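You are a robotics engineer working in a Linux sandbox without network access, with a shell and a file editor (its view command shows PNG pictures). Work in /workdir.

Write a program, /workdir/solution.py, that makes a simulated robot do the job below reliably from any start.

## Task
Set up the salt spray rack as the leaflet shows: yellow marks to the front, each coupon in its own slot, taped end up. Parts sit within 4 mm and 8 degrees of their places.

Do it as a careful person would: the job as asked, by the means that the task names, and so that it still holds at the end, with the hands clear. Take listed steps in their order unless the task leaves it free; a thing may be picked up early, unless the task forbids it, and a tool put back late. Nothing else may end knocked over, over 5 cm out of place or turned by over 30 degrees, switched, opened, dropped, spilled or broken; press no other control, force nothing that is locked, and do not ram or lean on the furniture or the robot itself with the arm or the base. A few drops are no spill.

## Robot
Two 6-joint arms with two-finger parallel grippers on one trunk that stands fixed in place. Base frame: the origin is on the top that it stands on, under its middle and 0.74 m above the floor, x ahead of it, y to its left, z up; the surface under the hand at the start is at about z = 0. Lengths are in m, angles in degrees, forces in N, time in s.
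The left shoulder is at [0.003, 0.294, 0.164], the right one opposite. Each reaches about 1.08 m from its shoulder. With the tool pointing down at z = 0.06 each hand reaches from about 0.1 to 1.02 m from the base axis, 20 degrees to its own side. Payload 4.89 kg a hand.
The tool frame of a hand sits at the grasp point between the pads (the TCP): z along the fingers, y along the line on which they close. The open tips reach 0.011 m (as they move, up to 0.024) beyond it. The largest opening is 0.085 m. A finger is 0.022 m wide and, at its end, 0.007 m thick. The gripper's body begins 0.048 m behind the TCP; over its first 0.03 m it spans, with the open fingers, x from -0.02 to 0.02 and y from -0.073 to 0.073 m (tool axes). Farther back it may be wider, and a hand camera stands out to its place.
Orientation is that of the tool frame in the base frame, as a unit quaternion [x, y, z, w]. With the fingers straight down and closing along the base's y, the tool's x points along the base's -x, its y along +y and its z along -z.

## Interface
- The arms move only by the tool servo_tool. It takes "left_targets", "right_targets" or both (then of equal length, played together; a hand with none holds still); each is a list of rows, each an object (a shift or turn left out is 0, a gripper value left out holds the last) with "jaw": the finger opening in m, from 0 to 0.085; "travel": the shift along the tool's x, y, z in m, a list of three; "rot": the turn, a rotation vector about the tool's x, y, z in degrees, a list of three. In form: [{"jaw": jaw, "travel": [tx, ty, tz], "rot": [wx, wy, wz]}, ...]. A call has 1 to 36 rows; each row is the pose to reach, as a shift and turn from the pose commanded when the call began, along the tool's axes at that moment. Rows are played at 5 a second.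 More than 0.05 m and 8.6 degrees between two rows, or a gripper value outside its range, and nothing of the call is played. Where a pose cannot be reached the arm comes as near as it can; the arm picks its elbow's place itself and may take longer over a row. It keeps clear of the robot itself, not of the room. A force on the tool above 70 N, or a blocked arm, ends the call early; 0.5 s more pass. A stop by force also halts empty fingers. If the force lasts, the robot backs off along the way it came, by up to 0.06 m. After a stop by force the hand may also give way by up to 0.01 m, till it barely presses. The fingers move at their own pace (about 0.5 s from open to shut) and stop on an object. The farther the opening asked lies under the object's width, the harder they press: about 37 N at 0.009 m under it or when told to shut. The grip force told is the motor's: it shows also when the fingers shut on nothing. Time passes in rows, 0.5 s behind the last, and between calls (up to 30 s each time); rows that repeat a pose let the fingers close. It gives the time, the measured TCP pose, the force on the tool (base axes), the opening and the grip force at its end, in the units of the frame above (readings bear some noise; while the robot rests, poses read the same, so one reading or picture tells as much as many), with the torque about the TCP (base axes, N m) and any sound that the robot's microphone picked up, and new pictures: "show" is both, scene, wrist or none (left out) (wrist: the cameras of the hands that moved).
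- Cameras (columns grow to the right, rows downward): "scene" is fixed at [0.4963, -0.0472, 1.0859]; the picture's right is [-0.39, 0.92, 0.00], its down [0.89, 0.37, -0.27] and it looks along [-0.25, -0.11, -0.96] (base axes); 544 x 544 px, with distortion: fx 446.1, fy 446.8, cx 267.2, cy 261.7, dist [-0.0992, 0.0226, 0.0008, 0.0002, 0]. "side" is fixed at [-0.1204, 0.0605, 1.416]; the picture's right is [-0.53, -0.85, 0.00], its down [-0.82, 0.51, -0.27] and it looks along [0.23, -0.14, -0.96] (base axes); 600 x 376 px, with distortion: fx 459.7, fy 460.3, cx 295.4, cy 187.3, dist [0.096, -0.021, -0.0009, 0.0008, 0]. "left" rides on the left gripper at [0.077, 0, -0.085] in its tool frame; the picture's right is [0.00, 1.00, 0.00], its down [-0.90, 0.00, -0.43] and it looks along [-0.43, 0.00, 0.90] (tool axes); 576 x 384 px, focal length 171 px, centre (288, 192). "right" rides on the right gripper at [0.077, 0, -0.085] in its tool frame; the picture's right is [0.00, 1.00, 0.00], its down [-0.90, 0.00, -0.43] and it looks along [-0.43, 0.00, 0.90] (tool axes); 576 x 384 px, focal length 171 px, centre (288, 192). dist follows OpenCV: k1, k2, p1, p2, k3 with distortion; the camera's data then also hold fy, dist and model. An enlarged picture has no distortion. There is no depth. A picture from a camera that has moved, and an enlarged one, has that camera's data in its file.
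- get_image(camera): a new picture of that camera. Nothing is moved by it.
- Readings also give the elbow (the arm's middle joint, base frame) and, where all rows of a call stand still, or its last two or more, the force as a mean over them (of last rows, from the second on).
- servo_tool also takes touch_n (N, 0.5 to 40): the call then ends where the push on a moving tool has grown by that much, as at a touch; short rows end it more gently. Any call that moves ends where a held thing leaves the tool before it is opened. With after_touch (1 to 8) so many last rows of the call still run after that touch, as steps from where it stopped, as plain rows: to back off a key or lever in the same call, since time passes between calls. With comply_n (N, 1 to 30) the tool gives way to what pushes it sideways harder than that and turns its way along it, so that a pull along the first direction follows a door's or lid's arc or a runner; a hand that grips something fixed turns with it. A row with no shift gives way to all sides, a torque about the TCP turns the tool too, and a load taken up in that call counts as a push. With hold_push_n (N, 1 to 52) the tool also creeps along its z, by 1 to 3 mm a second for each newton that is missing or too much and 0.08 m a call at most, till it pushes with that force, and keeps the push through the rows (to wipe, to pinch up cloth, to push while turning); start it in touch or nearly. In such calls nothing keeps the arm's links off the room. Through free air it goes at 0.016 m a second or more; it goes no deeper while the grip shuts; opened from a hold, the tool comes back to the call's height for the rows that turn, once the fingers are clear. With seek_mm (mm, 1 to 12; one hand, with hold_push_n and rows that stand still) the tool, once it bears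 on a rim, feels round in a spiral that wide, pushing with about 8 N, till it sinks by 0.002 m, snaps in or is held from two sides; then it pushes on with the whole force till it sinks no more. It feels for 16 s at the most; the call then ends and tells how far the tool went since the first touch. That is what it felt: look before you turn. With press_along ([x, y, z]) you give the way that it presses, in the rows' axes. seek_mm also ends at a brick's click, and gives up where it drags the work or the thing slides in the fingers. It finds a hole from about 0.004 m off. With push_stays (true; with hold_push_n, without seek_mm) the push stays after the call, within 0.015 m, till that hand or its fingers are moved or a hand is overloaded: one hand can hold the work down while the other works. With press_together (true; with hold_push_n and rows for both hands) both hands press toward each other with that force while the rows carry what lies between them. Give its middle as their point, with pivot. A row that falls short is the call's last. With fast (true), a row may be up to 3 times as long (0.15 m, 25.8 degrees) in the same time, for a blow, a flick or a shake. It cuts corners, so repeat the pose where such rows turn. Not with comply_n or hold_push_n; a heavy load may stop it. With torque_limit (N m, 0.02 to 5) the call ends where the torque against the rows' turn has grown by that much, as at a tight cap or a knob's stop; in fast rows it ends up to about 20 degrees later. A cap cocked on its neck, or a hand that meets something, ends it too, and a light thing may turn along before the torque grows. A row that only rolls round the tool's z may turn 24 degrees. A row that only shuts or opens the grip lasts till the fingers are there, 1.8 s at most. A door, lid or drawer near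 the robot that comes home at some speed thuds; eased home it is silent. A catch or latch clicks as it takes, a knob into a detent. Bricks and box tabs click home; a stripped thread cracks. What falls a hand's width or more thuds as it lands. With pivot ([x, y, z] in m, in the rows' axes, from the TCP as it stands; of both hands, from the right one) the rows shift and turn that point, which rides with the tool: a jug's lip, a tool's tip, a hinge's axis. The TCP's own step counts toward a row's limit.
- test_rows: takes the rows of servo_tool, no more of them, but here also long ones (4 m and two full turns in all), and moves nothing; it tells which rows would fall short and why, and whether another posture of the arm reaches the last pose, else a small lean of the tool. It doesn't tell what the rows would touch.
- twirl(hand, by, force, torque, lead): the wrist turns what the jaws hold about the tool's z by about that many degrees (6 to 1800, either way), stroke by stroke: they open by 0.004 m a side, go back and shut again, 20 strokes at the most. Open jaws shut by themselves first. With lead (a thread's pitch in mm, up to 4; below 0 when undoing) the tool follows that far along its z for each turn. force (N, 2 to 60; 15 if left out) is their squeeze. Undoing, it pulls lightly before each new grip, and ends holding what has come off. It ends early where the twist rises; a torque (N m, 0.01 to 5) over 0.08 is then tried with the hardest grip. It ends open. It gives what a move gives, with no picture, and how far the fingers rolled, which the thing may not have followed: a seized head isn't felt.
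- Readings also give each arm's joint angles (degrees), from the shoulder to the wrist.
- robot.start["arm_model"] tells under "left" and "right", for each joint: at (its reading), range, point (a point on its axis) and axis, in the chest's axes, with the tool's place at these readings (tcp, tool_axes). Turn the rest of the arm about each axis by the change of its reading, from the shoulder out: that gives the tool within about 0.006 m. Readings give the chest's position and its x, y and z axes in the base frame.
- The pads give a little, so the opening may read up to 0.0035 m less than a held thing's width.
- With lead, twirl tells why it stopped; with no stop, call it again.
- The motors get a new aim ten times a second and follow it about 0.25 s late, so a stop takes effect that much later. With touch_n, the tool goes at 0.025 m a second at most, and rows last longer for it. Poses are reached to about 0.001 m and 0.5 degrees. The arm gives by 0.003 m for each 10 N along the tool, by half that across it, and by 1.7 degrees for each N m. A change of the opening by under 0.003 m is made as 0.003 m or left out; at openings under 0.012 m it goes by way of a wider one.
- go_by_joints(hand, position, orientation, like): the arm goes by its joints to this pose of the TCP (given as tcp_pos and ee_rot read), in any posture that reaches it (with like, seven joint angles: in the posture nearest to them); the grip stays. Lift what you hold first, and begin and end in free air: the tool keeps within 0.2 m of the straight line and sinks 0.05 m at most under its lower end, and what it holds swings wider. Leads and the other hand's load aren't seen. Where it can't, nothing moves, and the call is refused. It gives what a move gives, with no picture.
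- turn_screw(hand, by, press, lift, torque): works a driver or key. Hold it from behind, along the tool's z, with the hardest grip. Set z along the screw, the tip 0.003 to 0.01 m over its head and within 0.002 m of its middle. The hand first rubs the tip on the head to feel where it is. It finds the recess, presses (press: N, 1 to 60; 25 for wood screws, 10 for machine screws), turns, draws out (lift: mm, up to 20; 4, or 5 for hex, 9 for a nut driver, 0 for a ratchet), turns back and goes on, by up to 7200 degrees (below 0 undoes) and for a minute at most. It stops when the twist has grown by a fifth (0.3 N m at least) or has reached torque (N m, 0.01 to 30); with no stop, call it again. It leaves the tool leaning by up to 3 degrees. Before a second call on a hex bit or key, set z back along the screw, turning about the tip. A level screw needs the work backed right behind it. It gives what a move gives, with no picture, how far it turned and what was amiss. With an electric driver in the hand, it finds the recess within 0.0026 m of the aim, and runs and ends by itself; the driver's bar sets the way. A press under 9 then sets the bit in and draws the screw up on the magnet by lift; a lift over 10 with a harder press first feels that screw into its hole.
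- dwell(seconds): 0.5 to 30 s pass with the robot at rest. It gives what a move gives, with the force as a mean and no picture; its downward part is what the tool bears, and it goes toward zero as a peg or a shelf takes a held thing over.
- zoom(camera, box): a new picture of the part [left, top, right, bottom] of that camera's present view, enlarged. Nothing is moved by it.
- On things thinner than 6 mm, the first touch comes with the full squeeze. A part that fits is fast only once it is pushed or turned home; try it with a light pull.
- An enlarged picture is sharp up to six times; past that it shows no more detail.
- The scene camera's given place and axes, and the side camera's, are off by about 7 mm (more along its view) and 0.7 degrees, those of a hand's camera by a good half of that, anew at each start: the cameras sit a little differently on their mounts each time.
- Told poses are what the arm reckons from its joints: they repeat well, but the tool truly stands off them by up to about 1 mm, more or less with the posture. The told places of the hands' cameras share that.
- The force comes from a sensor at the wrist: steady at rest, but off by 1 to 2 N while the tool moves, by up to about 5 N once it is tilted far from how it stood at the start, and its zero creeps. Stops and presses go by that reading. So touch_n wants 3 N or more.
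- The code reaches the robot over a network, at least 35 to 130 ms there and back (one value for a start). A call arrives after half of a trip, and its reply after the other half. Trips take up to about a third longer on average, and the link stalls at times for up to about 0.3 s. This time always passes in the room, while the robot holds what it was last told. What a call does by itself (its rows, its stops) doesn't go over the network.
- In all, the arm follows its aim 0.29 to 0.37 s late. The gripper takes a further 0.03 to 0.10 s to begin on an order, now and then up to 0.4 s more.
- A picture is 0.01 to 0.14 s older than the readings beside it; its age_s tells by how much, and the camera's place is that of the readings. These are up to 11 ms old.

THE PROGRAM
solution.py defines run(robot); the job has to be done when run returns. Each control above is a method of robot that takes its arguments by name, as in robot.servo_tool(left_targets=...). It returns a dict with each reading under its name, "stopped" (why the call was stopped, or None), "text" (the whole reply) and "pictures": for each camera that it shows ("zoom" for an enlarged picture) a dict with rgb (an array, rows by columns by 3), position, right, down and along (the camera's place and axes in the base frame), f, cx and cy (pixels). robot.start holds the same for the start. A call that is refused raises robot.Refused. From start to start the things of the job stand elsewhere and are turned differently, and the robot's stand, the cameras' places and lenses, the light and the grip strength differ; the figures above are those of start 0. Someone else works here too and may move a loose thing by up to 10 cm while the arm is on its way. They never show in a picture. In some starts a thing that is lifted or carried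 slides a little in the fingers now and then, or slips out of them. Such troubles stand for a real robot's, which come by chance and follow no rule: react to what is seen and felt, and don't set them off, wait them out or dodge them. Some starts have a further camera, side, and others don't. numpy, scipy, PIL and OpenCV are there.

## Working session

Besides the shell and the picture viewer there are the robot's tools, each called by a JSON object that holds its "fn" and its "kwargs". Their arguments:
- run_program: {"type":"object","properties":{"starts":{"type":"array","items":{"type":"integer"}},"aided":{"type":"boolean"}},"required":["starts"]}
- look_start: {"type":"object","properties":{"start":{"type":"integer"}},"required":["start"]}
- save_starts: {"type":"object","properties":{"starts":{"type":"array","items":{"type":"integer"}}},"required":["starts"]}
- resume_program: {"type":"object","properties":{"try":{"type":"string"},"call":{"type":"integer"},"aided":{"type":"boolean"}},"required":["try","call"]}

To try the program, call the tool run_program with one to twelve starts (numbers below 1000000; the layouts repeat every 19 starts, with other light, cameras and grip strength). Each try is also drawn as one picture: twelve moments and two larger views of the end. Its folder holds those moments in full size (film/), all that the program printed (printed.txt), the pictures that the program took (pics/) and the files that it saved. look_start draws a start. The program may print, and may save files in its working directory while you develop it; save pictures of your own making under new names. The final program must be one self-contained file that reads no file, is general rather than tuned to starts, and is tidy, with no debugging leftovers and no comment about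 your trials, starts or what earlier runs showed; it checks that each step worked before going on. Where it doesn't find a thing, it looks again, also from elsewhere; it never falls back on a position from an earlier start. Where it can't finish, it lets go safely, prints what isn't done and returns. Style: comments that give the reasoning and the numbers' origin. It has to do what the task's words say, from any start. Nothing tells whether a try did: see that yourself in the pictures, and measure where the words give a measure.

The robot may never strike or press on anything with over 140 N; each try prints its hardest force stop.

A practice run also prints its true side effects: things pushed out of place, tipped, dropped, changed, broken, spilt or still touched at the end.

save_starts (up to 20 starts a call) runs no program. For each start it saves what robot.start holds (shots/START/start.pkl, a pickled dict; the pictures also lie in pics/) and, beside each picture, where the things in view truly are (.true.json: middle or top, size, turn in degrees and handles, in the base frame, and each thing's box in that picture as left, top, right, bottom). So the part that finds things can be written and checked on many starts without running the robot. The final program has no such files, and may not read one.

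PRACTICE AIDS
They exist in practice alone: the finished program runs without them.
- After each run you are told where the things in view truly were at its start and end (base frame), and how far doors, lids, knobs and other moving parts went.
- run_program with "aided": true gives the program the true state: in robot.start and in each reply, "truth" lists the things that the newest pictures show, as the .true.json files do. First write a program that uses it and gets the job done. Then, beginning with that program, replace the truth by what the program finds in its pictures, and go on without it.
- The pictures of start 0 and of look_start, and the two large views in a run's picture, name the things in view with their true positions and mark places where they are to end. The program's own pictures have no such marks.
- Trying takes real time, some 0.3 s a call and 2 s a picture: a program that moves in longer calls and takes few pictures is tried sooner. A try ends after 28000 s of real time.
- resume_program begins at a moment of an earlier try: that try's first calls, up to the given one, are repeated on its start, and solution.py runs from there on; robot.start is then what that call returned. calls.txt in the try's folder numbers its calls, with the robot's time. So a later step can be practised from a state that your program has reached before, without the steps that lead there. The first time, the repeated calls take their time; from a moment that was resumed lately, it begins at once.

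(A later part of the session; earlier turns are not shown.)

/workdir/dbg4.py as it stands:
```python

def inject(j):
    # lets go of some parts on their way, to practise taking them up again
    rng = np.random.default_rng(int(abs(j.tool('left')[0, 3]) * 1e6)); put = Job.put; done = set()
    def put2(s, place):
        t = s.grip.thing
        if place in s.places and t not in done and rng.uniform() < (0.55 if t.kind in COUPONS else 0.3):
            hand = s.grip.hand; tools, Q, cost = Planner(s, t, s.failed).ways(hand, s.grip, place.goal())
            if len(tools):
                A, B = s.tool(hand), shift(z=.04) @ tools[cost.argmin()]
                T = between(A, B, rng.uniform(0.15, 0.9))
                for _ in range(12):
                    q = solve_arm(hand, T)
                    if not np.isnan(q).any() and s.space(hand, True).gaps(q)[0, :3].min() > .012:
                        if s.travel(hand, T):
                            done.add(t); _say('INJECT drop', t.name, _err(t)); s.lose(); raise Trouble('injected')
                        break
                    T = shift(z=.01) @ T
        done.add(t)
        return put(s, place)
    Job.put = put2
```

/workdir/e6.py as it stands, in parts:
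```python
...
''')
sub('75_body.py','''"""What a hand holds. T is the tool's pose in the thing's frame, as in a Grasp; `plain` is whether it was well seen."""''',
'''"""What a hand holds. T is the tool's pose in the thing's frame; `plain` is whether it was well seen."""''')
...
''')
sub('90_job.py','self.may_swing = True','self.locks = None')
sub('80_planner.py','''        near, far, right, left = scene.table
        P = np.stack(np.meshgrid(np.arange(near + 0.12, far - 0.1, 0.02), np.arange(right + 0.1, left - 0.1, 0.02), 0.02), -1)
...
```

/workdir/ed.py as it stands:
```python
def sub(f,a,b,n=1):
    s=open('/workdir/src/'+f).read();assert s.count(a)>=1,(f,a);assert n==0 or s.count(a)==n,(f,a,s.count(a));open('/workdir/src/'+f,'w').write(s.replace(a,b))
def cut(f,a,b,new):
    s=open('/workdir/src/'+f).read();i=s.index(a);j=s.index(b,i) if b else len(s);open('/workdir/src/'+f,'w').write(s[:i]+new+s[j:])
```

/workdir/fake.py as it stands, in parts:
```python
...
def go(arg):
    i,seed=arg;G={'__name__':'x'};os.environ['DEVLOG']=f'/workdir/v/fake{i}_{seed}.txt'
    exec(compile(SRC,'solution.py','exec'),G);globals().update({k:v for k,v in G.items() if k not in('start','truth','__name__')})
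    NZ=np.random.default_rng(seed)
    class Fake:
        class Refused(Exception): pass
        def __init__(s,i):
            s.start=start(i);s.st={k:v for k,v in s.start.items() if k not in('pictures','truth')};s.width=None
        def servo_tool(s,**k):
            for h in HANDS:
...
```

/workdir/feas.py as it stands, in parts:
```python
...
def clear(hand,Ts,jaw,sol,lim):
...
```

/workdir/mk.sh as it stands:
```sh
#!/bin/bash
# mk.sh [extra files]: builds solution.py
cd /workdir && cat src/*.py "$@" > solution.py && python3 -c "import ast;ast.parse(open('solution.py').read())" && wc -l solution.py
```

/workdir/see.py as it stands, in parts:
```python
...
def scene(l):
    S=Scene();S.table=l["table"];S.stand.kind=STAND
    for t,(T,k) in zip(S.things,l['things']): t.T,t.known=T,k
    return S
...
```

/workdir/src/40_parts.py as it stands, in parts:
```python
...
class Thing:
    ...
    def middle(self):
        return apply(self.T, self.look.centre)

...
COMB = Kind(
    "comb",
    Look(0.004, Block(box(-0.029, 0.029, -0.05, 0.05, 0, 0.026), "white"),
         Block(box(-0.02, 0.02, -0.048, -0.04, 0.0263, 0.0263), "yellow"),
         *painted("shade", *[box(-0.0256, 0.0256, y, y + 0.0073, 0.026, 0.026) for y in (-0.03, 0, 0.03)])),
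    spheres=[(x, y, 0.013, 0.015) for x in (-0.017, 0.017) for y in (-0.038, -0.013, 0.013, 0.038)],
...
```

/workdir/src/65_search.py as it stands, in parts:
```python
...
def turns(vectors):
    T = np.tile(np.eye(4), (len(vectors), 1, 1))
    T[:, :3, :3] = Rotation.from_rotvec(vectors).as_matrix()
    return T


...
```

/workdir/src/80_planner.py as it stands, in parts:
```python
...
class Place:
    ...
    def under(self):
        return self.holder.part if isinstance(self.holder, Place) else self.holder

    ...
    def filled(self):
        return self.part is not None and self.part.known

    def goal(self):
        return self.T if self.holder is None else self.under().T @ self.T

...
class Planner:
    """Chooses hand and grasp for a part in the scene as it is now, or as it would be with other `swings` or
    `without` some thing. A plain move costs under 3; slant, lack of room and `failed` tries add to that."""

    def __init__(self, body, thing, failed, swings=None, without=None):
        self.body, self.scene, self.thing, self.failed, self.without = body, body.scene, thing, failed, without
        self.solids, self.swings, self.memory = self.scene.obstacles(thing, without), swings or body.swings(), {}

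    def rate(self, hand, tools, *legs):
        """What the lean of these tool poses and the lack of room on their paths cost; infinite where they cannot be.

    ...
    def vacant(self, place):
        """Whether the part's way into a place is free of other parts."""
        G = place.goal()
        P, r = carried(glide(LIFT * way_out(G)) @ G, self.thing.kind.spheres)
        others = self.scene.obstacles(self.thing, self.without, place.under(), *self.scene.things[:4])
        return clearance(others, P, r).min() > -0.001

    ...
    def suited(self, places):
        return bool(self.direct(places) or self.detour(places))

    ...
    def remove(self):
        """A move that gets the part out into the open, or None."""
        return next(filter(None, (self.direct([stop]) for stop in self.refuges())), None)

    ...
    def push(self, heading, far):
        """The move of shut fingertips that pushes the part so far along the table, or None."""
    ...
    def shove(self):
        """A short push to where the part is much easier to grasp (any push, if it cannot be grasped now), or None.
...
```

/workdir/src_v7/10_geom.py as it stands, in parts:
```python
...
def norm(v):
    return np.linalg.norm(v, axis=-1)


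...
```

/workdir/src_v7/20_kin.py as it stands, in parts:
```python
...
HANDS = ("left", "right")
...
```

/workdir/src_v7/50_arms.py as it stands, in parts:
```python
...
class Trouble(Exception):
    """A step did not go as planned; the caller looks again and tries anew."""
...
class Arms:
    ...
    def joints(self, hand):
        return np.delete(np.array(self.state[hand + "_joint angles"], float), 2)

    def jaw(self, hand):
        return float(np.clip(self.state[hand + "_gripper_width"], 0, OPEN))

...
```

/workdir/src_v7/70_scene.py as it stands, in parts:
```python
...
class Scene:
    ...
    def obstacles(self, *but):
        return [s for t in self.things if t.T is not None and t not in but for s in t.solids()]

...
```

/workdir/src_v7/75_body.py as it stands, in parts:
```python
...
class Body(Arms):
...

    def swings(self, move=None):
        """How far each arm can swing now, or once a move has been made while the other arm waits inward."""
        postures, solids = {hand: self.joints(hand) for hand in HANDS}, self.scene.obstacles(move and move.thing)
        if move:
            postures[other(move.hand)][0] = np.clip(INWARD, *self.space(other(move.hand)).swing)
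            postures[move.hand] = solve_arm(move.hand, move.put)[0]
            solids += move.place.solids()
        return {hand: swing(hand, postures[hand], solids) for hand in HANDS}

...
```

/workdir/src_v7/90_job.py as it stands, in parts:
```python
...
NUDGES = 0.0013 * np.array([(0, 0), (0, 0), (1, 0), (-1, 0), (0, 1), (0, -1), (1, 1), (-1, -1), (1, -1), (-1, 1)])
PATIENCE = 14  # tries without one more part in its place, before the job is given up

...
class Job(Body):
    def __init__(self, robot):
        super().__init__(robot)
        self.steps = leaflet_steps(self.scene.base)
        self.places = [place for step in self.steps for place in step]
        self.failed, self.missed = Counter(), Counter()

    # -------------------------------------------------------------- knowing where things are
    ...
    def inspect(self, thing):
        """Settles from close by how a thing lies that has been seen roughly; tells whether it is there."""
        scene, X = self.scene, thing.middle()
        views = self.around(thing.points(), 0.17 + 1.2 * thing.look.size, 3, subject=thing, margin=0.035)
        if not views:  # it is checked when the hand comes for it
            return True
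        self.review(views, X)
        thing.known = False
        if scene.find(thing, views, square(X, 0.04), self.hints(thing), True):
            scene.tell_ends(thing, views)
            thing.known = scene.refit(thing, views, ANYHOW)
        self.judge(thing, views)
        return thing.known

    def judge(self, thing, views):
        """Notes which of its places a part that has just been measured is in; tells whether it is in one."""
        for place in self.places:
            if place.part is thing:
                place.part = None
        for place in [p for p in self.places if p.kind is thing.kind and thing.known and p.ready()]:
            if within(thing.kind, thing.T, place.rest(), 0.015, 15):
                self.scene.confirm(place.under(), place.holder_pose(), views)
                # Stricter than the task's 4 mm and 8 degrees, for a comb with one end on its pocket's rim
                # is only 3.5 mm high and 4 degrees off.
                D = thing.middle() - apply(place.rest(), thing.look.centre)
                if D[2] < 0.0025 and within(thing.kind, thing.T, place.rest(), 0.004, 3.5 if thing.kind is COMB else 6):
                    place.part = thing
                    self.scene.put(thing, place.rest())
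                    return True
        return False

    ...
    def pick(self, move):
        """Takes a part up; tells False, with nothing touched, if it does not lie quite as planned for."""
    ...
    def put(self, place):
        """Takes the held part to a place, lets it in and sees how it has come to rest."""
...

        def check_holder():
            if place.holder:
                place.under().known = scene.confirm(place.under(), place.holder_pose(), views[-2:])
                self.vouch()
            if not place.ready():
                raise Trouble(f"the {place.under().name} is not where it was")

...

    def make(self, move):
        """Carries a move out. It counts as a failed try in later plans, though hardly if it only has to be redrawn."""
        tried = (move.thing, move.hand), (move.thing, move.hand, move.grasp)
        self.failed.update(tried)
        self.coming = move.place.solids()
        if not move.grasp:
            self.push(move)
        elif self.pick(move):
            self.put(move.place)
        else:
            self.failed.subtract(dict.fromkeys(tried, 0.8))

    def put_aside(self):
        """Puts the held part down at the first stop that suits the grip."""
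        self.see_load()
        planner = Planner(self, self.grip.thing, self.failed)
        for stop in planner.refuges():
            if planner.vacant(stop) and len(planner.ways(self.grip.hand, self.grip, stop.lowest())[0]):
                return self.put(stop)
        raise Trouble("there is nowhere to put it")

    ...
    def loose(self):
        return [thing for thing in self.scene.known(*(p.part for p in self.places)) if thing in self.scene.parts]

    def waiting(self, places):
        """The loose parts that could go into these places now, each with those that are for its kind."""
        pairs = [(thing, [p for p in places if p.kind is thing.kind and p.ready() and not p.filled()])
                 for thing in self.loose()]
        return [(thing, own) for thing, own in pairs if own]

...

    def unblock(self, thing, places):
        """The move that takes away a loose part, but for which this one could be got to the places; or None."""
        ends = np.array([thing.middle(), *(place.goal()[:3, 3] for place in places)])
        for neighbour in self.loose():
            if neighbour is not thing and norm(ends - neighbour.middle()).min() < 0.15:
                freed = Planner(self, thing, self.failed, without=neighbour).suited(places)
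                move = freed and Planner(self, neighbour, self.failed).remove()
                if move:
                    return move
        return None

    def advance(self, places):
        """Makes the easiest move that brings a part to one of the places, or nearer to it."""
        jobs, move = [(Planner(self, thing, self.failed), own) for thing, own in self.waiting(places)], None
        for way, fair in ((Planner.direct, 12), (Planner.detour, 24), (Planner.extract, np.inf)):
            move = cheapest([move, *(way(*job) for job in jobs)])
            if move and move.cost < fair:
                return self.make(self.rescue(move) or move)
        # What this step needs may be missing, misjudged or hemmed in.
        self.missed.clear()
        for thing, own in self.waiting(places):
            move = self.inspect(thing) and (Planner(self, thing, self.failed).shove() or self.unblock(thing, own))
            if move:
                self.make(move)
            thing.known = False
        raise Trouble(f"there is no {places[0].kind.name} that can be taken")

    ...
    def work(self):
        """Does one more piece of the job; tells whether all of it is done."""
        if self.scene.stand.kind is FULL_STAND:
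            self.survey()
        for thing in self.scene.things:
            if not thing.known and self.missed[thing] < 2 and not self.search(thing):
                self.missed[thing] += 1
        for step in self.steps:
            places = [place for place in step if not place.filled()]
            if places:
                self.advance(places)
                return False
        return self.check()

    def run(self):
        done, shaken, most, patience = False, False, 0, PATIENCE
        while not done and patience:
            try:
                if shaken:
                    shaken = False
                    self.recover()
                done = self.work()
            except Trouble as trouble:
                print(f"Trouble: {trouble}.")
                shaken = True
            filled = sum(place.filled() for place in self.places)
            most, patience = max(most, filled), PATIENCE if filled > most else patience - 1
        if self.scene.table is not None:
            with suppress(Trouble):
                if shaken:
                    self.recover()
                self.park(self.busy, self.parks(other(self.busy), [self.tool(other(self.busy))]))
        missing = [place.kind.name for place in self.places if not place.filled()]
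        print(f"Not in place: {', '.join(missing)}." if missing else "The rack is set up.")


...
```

```bash
cd /workdir; export OMP_NUM_THREADS=1; cat o_ds1.txt | cut -c1-170; cat > /tmp/e.py <<'E'
import sys; sys.path.insert(0,'/workdir')
from ed import *
sub('75_body.py','''    def swings(self, move=None):
        """How far each arm can swing now, or once a move has been made while the other arm waits inward."""
        postures, solids = {hand: self.joints(hand) for hand in HANDS}, self.scene.obstacles(move and move.thing)
''','''    def swings(self, move=None, without=()):
        """How far each arm can swing now, or once a move has been made while the other arm waits inward."""
        postures = {hand: self.joints(hand) for hand in HANDS}
        solids = self.scene.obstacles(move and move.thing, *without)
''')
sub('80_planner.py','''    `without` some thing. A plain''','''    `without` some things. A plain''')
sub('80_planner.py','''swings=None, without=None):''','''swings=None, without=()):''')
sub('80_planner.py','''        self.solids, self.swings, self.memory = self.scene.obstacles(thing, without), swings or body.swings(), {}
''','''        self.solids, self.swings = self.scene.obstacles(thing, *without), swings or body.swings(without=without)
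        self.memory = {}
''')
sub('80_planner.py','self.thing, self.without, place.under()','self.thing, *self.without, place.under()')
sub('90_job.py','''PATIENCE = 14  # tries without one more part in its place, before the job is given up''','''PATIENCE = 18  # tries in a row that leave the rack no fuller, before the job is given up''')
sub('90_job.py','''        self.failed, self.missed = Counter(), Counter()
''','''        self.failed, self.missed, self.stuck = Counter(), Counter(), Counter()
        self.errands = []  # parts to be taken out into the open, one after another, before the job goes on
''')
sub('90_job.py','''    def judge(self, thing, views):
        """Notes which of its places a part that has just been measured is in; tells whether it is in one."""
        for place in self.places:
            if place.part is thing:
                place.part = None
''','''    def vacate(self, thing):
        for place in self.places:
            if place.part is thing:
                place.part = None

    def judge(self, thing, views):
        """Notes which of its places a part that has just been measured is in; tells whether it is in one."""
        self.vacate(thing)
''')
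sub('90_job.py','''        thing.known = False
        if abs(self.jaw(hand) - grasp.width) > 0.005:''','''        thing.known = False
        self.vacate(thing)
        if abs(self.jaw(hand) - grasp.width) > 0.005:''')
cut('90_job.py','    def make(self, move):','    def put_aside','''    def make(self, move):
        """Carries a move out; tells False if it has to be redrawn. It counts as a failed try in later plans."""
        tried = (move.thing, move.hand), (move.thing, move.hand, move.grasp)
        self.failed.update(tried)
        self.coming = move.place.solids()
        if not move.grasp:
            self.push(move)
        elif self.pick(move):
            self.put(move.place)
        else:
            self.failed.subtract(dict.fromkeys(tried, 0.8))  # nothing was touched, so it hardly counts
            return False
        return True

''')
cut('90_job.py','    def unblock(self','    def advance','''    def unblock(self, thing, places):
        """The errands after which a part can be got to the places: a loose neighbour is taken away, or else
        the rack is emptied, last part first, as far as it covers the part or bars a shoulder from it."""
        ends = np.array([thing.middle(), *(place.goal()[:3, 3] for place in places)])
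        for neighbour in self.loose():
            if neighbour is not thing and norm(ends - neighbour.middle()).min() < 0.15:
                freed = Planner(self, thing, self.failed, without=[neighbour]).suited(places)
                if freed and Planner(self, neighbour, self.failed).remove():
                    return [neighbour]
        seated = []
        for place in self.places[::-1]:
            if place.filled() and place.kind is not COMB and place not in [own.holder for own in places]:
                seated.append(place.part)
                if Planner(self, thing, self.failed, without=seated).suited(places):
                    return [*seated, thing]
        return []

''')
cut('90_job.py','''        # What this step needs may be missing''','    def check','''        # What this step needs may be missing, misjudged or hemmed in; then pushing it and making room take turns.
        self.missed.clear()
        for thing, own in self.waiting(places):
            if not self.errands and self.inspect(thing):
                self.stuck[thing] += 1
                self.errands = [] if self.stuck[thing] % 2 else self.unblock(thing, own)
                move = not self.errands and Planner(self, thing, self.failed).shove()
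                if move:
                    self.make(move)
            thing.known = False
        raise Trouble(f"there is no {places[0].kind.name} that can be taken")

''')
sub('90_job.py','''        for step in self.steps:
            places = [place''','''        if self.errands:
            move = self.errands[0].known and Planner(self, self.errands[0], self.failed).remove()
            if not move or self.make(move):
                self.errands.pop(0)
            return False
        for step in self.steps:
            places = [place''')
sub('90_job.py','''        done, shaken, most, patience = False, False, 0, PATIENCE
''','''        done, shaken, counts, patience = False, False, [0], PATIENCE
''')
sub('90_job.py','''            most, patience = max(most, filled), PATIENCE if filled > most else patience - 1
''','''            patience = PATIENCE if filled > max(counts) else patience - (filled <= counts[-1])
            counts.append(filled)
''')
E
python3 /tmp/e.py; cat fake.py
```

```text
# a kinematic stand-in for the robot with perfect sight, to check plans without the simulator
from dev import *
import sys,time,os
def go(arg):
    i,seed=arg;G={'__name__':'x'};os.environ['DEVLOG']=f'/workdir/v/fake{i}_{seed}.txt'
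    exec(compile(SRC,'solution.py','exec'),G);globals().update({k:v for k,v in G.items() if k not in('start','truth','__name__')})
    NZ=np.random.default_rng(seed)
    class Fake:
        class Refused(Exception): pass
        def __init__(s,i):
            s.start=start(i);s.st={k:v for k,v in s.start.items() if k not in('pictures','truth')};s.width=None
        def servo_tool(s,**k):
            for h in HANDS:
                if h+'_targets' in k:
                    rows=k[h+'_targets'];assert len(rows)<=36
                    T0=pose(s.st[h+'_tcp_pos'],Rotation.from_quat(s.st[h+'_ee_rot']).as_matrix());last=np.eye(4)
                    for r in rows:
                        D=small([*r.get('travel',(0,0,0)),*np.radians(r.get('rot',(0,0,0)))]);g=gap(last,D);assert g[0]<=.05 and g[1]<=8.6,g;last=D
                        if 'jaw' in r: s.st[h+'_gripper_width']=s.width if s.width and r['jaw']<s.width else r['jaw']
                    T=T0@last
                    if seed>=1000 and len(rows)>4: T=T@small(np.r_[NZ.normal(0,.0004,3),NZ.normal(0,.002,3)])
                    s.st[h+'_tcp_pos']=T[:3,3];s.st[h+'_ee_rot']=Rotation.from_matrix(T[:3,:3]).as_quat();q=solve_arm(h,T)[0]
                    if np.isnan(q).any():
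                        lo,hi=G['Q_LOW'].copy(),G['Q_HIGH'].copy();G['Q_LOW']-=4;G['Q_HIGH']+=4;q=solve_arm(h,T)[0];G['Q_LOW'][:]=lo;G['Q_HIGH'][:]=hi;assert not np.isnan(q).any()
                    s.st[h+'_joint angles']=np.insert(q,2,0);s.st['time_s']+=.5+len(rows)*.2
            return dict(s.st,stopped=None)
        def dwell(s,**k): return dict(s.st,stopped=None)
    f=Fake(i%19);tr=truth(i%19);COLOURS=[k.name for k in COUPONS];W=[(G['_kn'](t['name']),flat(*t['centre'][:2],t['yaw'],t['foot_top_z'][0])) for t in tr]
    cs=[T for n,T in W if n in COLOURS]
    if not any(n=='stand' for n,T in W): W.append(('stand',flat(*np.mean([T[:2,3] for T in cs],0),yaw_of(cs[0]))))
    rest=[T for n,T in W if n=='rest'];tab=TABLES[i%19]
    if i>=100: W,tab=LAYOUT(i)
    if seed>=1000: W=VARY(f,i,W,tab,seed)
    def look(s,h,points=None,margin=.015):
        G['_D']['pics'].append(0);c=s.cameras[h];T=s.tool(h)@MOUNT;b=c.part(None if points is None else apply(inv(T),points),margin);z=576/(b[2]-b[0])
        p=dict(f=171*z,cx=(288-b[0])*z,cy=(192-b[1])*z,right=T[:3,0],down=T[:3,1],along=T[:3,2],rgb=np.zeros((384,576,3),'u1'))
        return View(p,c,s.tool(h),np.zeros((5,6)),arm_solids(h,s.joints(h),[],.01)[:-1]+MAST+arm_solids(other(h),s.joints(other(h)),[],.01))
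    Body.look=look;G['table_extent']=lambda v:tab;G['calibrate']=lambda *a:None
    Scene.match=lambda s,t,T,*a,**k:Match(G['_D'].update(score=.7) or .7,T,.7,100);Scene.tell_ends=lambda *a:None;Scene.refit_held=lambda s,t,*a:t.T;Scene.anchor=Scene.review=Scene.line_up=Camera.whiten=lambda *a:None
    def find(s,t,*a,**k):
        if t.T is not None and (t.name not in COLOURS or abs(t.T[2,3]-.009)>1e-4): s.put(t,t.T);return True
        for n,T in W:
            if n==t.name and all(not o.known or norm(o.T[:3,3]-T[:3,3])>.001 for o in s.things): s.put(t,T);return True
        return False
    Scene.find=find;Scene.sort_coupons=lambda s,v:(setattr(s.stand,'kind',STAND),[find(s,t) for t in s.lost()])
    pk=Job.pick
    def pick(s,m):
        f.width=m.grasp.width
        return pk(s,m)
    Job.pick=pick;ln=Arms.line
    def line(s,h,T,step=.03,rest=0,touch=None):
        if step==.002: ln(s,h,pose(.007*unit(s.tool(h)[:3,3]-T[:3,3]))@T);return True
        return ln(s,h,T,step,rest,touch)
    Arms.line=line
    if 0<seed<1000: SCRAMBLE(G,seed)
    t=time.time();out=[];G['print']=lambda *a,**k:print(*a,**k) if 'file' in k else out.append(' '.join(map(str,a)))
    G['run'](f);L=open(os.environ['DEVLOG']).read().split('\n')
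    picks=' '.join(f"{w[2][:4]}:{w[3][0]}{w[5]}"+('F' if w[7]=='w4' else '')+('D' if 'DETOUR' in w else '') for w in map(str.split,L) if len(w)>6 and w[1]=='pick')
    if seed>=1000: picks=f"q{f.start['left_joint angles'][0]:.0f} "+' '.join(p for p in picks.split() if p[-1] in 'FD' or float(p.split(':')[1][1:])>7)+f" nr{sum('NO ROUTE' in l for l in L)}"
    print(i,seed,f"{time.time()-t:.0f}s {f.st['time_s']:.0f}",picks,dict(Counter(o for o in out if 'set up' not in o)),[l.split()[3] for l in L if 'post_witness' in l],flush=True)
TABLES=pickle.load(open('tables.pkl','rb'))
def LAYOUT(i):
    rng=np.random.default_rng(i);U=rng.uniform;N=rng.normal
    while True:
        _,far,yr,_=TABLES[i%19];c=yr+.667;q=np.delete(start(i%19)['left_joint angles'],2);W=[];S=[]
        def add(k,gen,room=.025):
            for _ in range(60):
                T=gen();P=apply(T,np.vstack([k.look.rim,k.look.spot]));P[:,2]=.005
                if min(norm(P[:,:2]-(ARM_FOOT*MIRROR[h])[:2]).min() for h in HANDS)<.105 or norm(P[:,:2]).min()<.065 or P[:,0].min()<-.04: continue
                if k is not LEAFLET and (P[:,0].max()>far-.08 or P[:,1].min()<yr+.08 or P[:,1].max()>yr+1.26): continue
                if any(cv2.pointPolygonTest(h,tuple(map(float,p[:2])),True)>-room for h in S for p in P[::3]): continue
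                Q=apply(T,[(a,b,0) for a in(-.21,.21) for b in(-.097,.097)]) if k is LEAFLET else P
                S.append(cv2.convexHull(Q[:,:2].astype('f4')));W.append((k.name,T));return True
            return False
        ok=add(REST,lambda:flat(far-.34,yr+.365,-90)) and add(LEAFLET,lambda:flat(far-.15+N()*.015,c+.04+N()*.07,-91+N()*6),.01)
        ok=ok and add(BASE,lambda:flat(U(.13,.37),c+N()*.06,-90+N()*6 if U()<.6 else U(-180,180)))
        ok=ok and add(STAND,lambda:flat(U(.14,.4),c+.31+N()*.05,-90+U(-38,38)))
        if not ok: continue
        T=W[-1][1]
        Ls,rs=link_spheres(skeleton('left',q)[1])
        if clearance([s.moved(T) for s in FULL_STAND.solids],Ls[:,SHOULDER],(rs+BULGE)[SHOULDER])[0]<0: continue
        for k,H in zip(rng.permutation(6),HOLDERS): W.append((COUPONS[k].name,T@H))
        if all(add(k,lambda:flat(U(0,.6),U(yr+.13,c+.15),U(-180,180))) for k in (COMB,COMB,COLLECTOR,COLLECTOR,FUNNEL,FUNNEL)):
            return W,np.array([-.05,far,yr,yr+1.335])
def VARY(f,i,W,tab,seed):
    # another start on the same layout: hands elsewhere, things seen a little off, perhaps one moved
    rng=np.random.default_rng(seed*100+i);U=rng.uniform;N=rng.normal
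    K={k.name:k for k in (BASE,STAND,REST,LEAFLET,COMB,COLLECTOR,FUNNEL,*COUPONS)}
    D=pose((*N(0,.0012,2),0));W=[(n,D@T@flat(*N(0,.0004,2),N(0,.3))) for n,T in W]
    if U()<.5:
        for _ in range(200):
            k=rng.choice([k for k,(n,T) in enumerate(W) if n in('comb','collector','funnel')]);n,T=W[k];a=U(0,6.28);r=U(.05,.1)
            T=shift(r*np.cos(a),r*np.sin(a))@T@turn('z',U(-30,30));P=apply(T,K[n].look.spot)
            S=[x.moved(B) for m,(o,B) in enumerate(W) if m!=k for x in K[o].solids]+FIXED
            if min(x.distance(P).min() for x in S)>.008 and P[:,0].max()<tab[1]-.03 and P[:,0].min()>tab[0]+.02 and P[:,1].min()>tab[2]+.03: W[k]=(n,T);break
    S=[x.moved(B) for o,B in W for x in K[o].solids]
    for _ in range(500):
        X={h:np.array(f.start[h+'_tcp_pos']) for h in HANDS}
        if i%19 in(1,4,8,13,14,17,18): X['left']=np.array([.17+U(-.02,.02),.65+U(-.03,.03),0]) if U()<.5 else np.array([.48+U(-.1,.1),.5+U(-.1,.1),0])
        else: X['left']+=U(-.09,.09,3)
        X['right']+=U(-.06,.06,3);Q={}
        for h in HANDS: X[h][2]=U(.24,.35);Q[h]=solve_arm(h,pose(X[h])@DOWN)[0]
        if np.isnan([*Q.values()]).any(): continue
        ok=True
        for h in HANDS:
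            L,r=link_spheres(skeleton(h,Q[h])[1])
            ok&=clearance(S,L[:,SHOULDER],(r+BULGE)[SHOULDER])[0]>0 and Space(h,OPEN,S,tab,neighbour=Q[other(h)]).gaps(Q[h])[0,:3].min()>.005
        if ok:
            for h in HANDS: f.st.update({h+'_tcp_pos':X[h],h+'_ee_rot':np.array([0,1.,0,0]),h+'_joint angles':np.insert(Q[h],2,0)})
            f.start=dict(f.start,**f.st);break
    init=Scene.__init__
    def init2(s): init(s);s.rng=np.random.default_rng(seed)
    Scene.__init__=init2
    return W
def SCRAMBLE(G,seed):
    # after the survey, lays one part down somewhere at random near its way to the rack
    Job=G['Job'];adv=Job.advance;rng=np.random.default_rng(seed);which=rng.integers(12);st={'n':0}
    def advance(s,places):
        if sum(p.filled() for p in s.places)==which and not st['n']:
            st['n']=1;t=[t for t in s.scene.known(*[p.part for p in s.places]) if t.kind is places[0].kind][0];a,b=t.middle(),places[0].goal()[:3,3]
            rests=t.kind.rests+([pose((0,0,.026))@turn('x',180)] if t.kind is COMB else [])
            for _ in range(500):
                X=a+rng.uniform()*(b-a)+rng.normal(0,.04,3);R=rests[rng.integers(len(rests))];T=flat(*X[:2],rng.uniform(0,360))@R
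                P=apply(T,t.look.spot)
                if min(x.distance(P).min() for x in s.scene.obstacles(t)+FIXED)>.001 and P[:,0].max()<s.scene.table[1] and P[:,0].min()>s.scene.table[0]: s.scene.put(t,T);G['_say']('SCRAMBLED',t.name,T.round(2).tolist());break
        return adv(s,places)
    Job.advance=advance
if __name__=='__main__':
    from multiprocessing import Pool
    args=[tuple(map(int,(a+':0').split(':')[:2])) for a in sys.argv[1:]];SRC=open('solution.py').read()
    with Pool(2,maxtasksperchild=1) as p: p.map(go,args,1)
```

```bash
cd /workdir; export OMP_NUM_THREADS=1; sed -i 's/NZ=np.random.default_rng(seed)/NZ=np.random.default_rng(abs(seed))/' fake.py; CASE=028_start3817,167,nickel timeout 550 python3 fake.py 17:-9; cat o_ds1.txt | cut -c1-170; grep -E "DROPPED|pick|TROUBLE|shove|END|detour" v/fake17_-9.txt | cut -c1-130
```

```text
17 -9 94s 970 comb:r2.2 comb:l6.1 purp:l2.0 blac:l10.4D red:r3.4 blac:r7.1F blac:r2.7D purp:r6.2FD red:r7.2D nick:l10.0D purp:l2.9 nick:l11.4D red:r12.0 blac:r5.1 nick:r7.0F gree:r0.5 bras:r6.5F coll:r0.5 coll:r1.1 funn:r0.3 funn:r0.3 {'Trouble: there is no nickel that can be taken.': 2} ['False', 'True', 'True', 'False']
coupon Counter({'ok': 97, 'dear': 57, 'SHOVE': 4, 'EXTRACT': 1, 'NONE': 1})
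   EXTRACT 44 ['stand'] ease 9.8 [273, 221, 11] [-0.39, 0.92, -0.0] 44
   NONE 50 ['base', 'comb', 'comb'] ease inf [264, 126, 23] [-0.87, -0.5, 0.0] 3
   SHOVE 53 ['stand', 'green'] ease inf [372, 268, 14] [-0.45, -0.89, 0.03] 4
   SHOVE 109 ['comb', 'purple', 'black'] ease inf [307, -82, 58] [-0.51, -0.85, 0.15] 4
   SHOVE 113 ['stand', 'brass'] ease inf [376, 341, 31] [-0.0, 0.73, 0.69] 3
   SHOVE 132 ['base', 'comb', 'brass'] ease inf [163, 108, 36] [0.36, -0.91, 0.2] 4
 120.4  pick comb right cost 2.2 g3 w58 lean 0/0  call 40
 160.6  pick comb left cost 6.1 g68 w58 lean 30/30  call 58
 196.2  pick purple left cost 2.0 g5 w50 lean 30/10  call 72
 224.6  detour -> black None 
 224.6  detour -> black 10.4 [7s]
 224.6  pick black left cost 10.4 g5 w50 lean 30/30 DETOUR call 88
 253.6  detour -> nickel None 
 253.6  detour -> nickel None [5s]
 253.6  pick red right cost 3.4 g4 w50 lean 40/20  call 104
 291.1  pick black right cost 7.1 g111 w4 lean 30/36  call 119
 326.6  DROPPED nickel [[0.33, 0.31, 0.89, 0.43], [0.95, -0.11, -0.31, 0.5], [0.0, 0.94, -0.33, 0.03], [0.0, 0.0, 0.0, 1.0]]
 326.6  detour -> nickel None 
 339.4  shove -> SHOVE nickel right cost 100.7 by [22.2 64.3  0. ] lean 25 [3s]
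 356.7  TROUBLE there is no nickel that can be taken
 387.1  detour -> nickel None 
 390.5  detour -> nickel None 
 390.5  detour -> nickel None 
 390.5  detour -> nickel None 
 390.5  TROUBLE there is no nickel that can be taken
 417.5  pick black right cost 2.7 g5 w50 lean 7/30 DETOUR call 171
 461.2  pick purple right cost 6.2 g121 w4 lean 27/15 DETOUR call 192
 526.6  pick red right cost 7.2 g44 w50 lean 27/40 DETOUR call 218
 593.7  pick nickel left cost 10.0 g82 w50 lean 34/75 DETOUR call 243
 646.7  pick purple left cost 2.9 g4 w50 lean 40/20  call 265
 668.8  detour -> nickel None 
 668.8  detour -> nickel 11.4 [10s]
 668.8  pick nickel left cost 11.4 g5 w50 lean 30/30 DETOUR call 278
 697.4  pick red right cost 12.0 g144 w50 lean 30/40  call 294
 737.1  pick black right cost 5.1 g22 w50 lean 30/10  call 311
 779.8  pick nickel right cost 7.0 g111 w4 lean 30/36  call 330
 813.3  pick green right cost 0.5 g8 w50 lean 0/20  call 347
 835.0  pick brass right cost 6.5 g111 w4 lean 30/36  call 360
 862.7  pick collector right cost 0.5 g3 w32 lean 0/0  call 375
 885.9  pick collector right cost 1.1 g4 w32 lean 15/15  call 389
 913.1  pick funnel right cost 0.3 g10 w56 lean 0/0  call 403
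 932.2  pick funnel right cost 0.3 g10 w56 lean 0/0  call 416
 970.2  END calls 434 pics 242 cpu 71 real 94
```

```bash
cd /workdir; export OMP_NUM_THREADS=1; ./mk.sh devtail.py; (nohup python3 fake.py 144:-1 150:-1 153:-1 209:-1 213:-1 232:-1 $(seq 0 18) > o1.txt 2>&1 &) ; sleep 3; ./mk.sh devtail.py dbg4.py
```

```text
2557 solution.py
2578 solution.py
```

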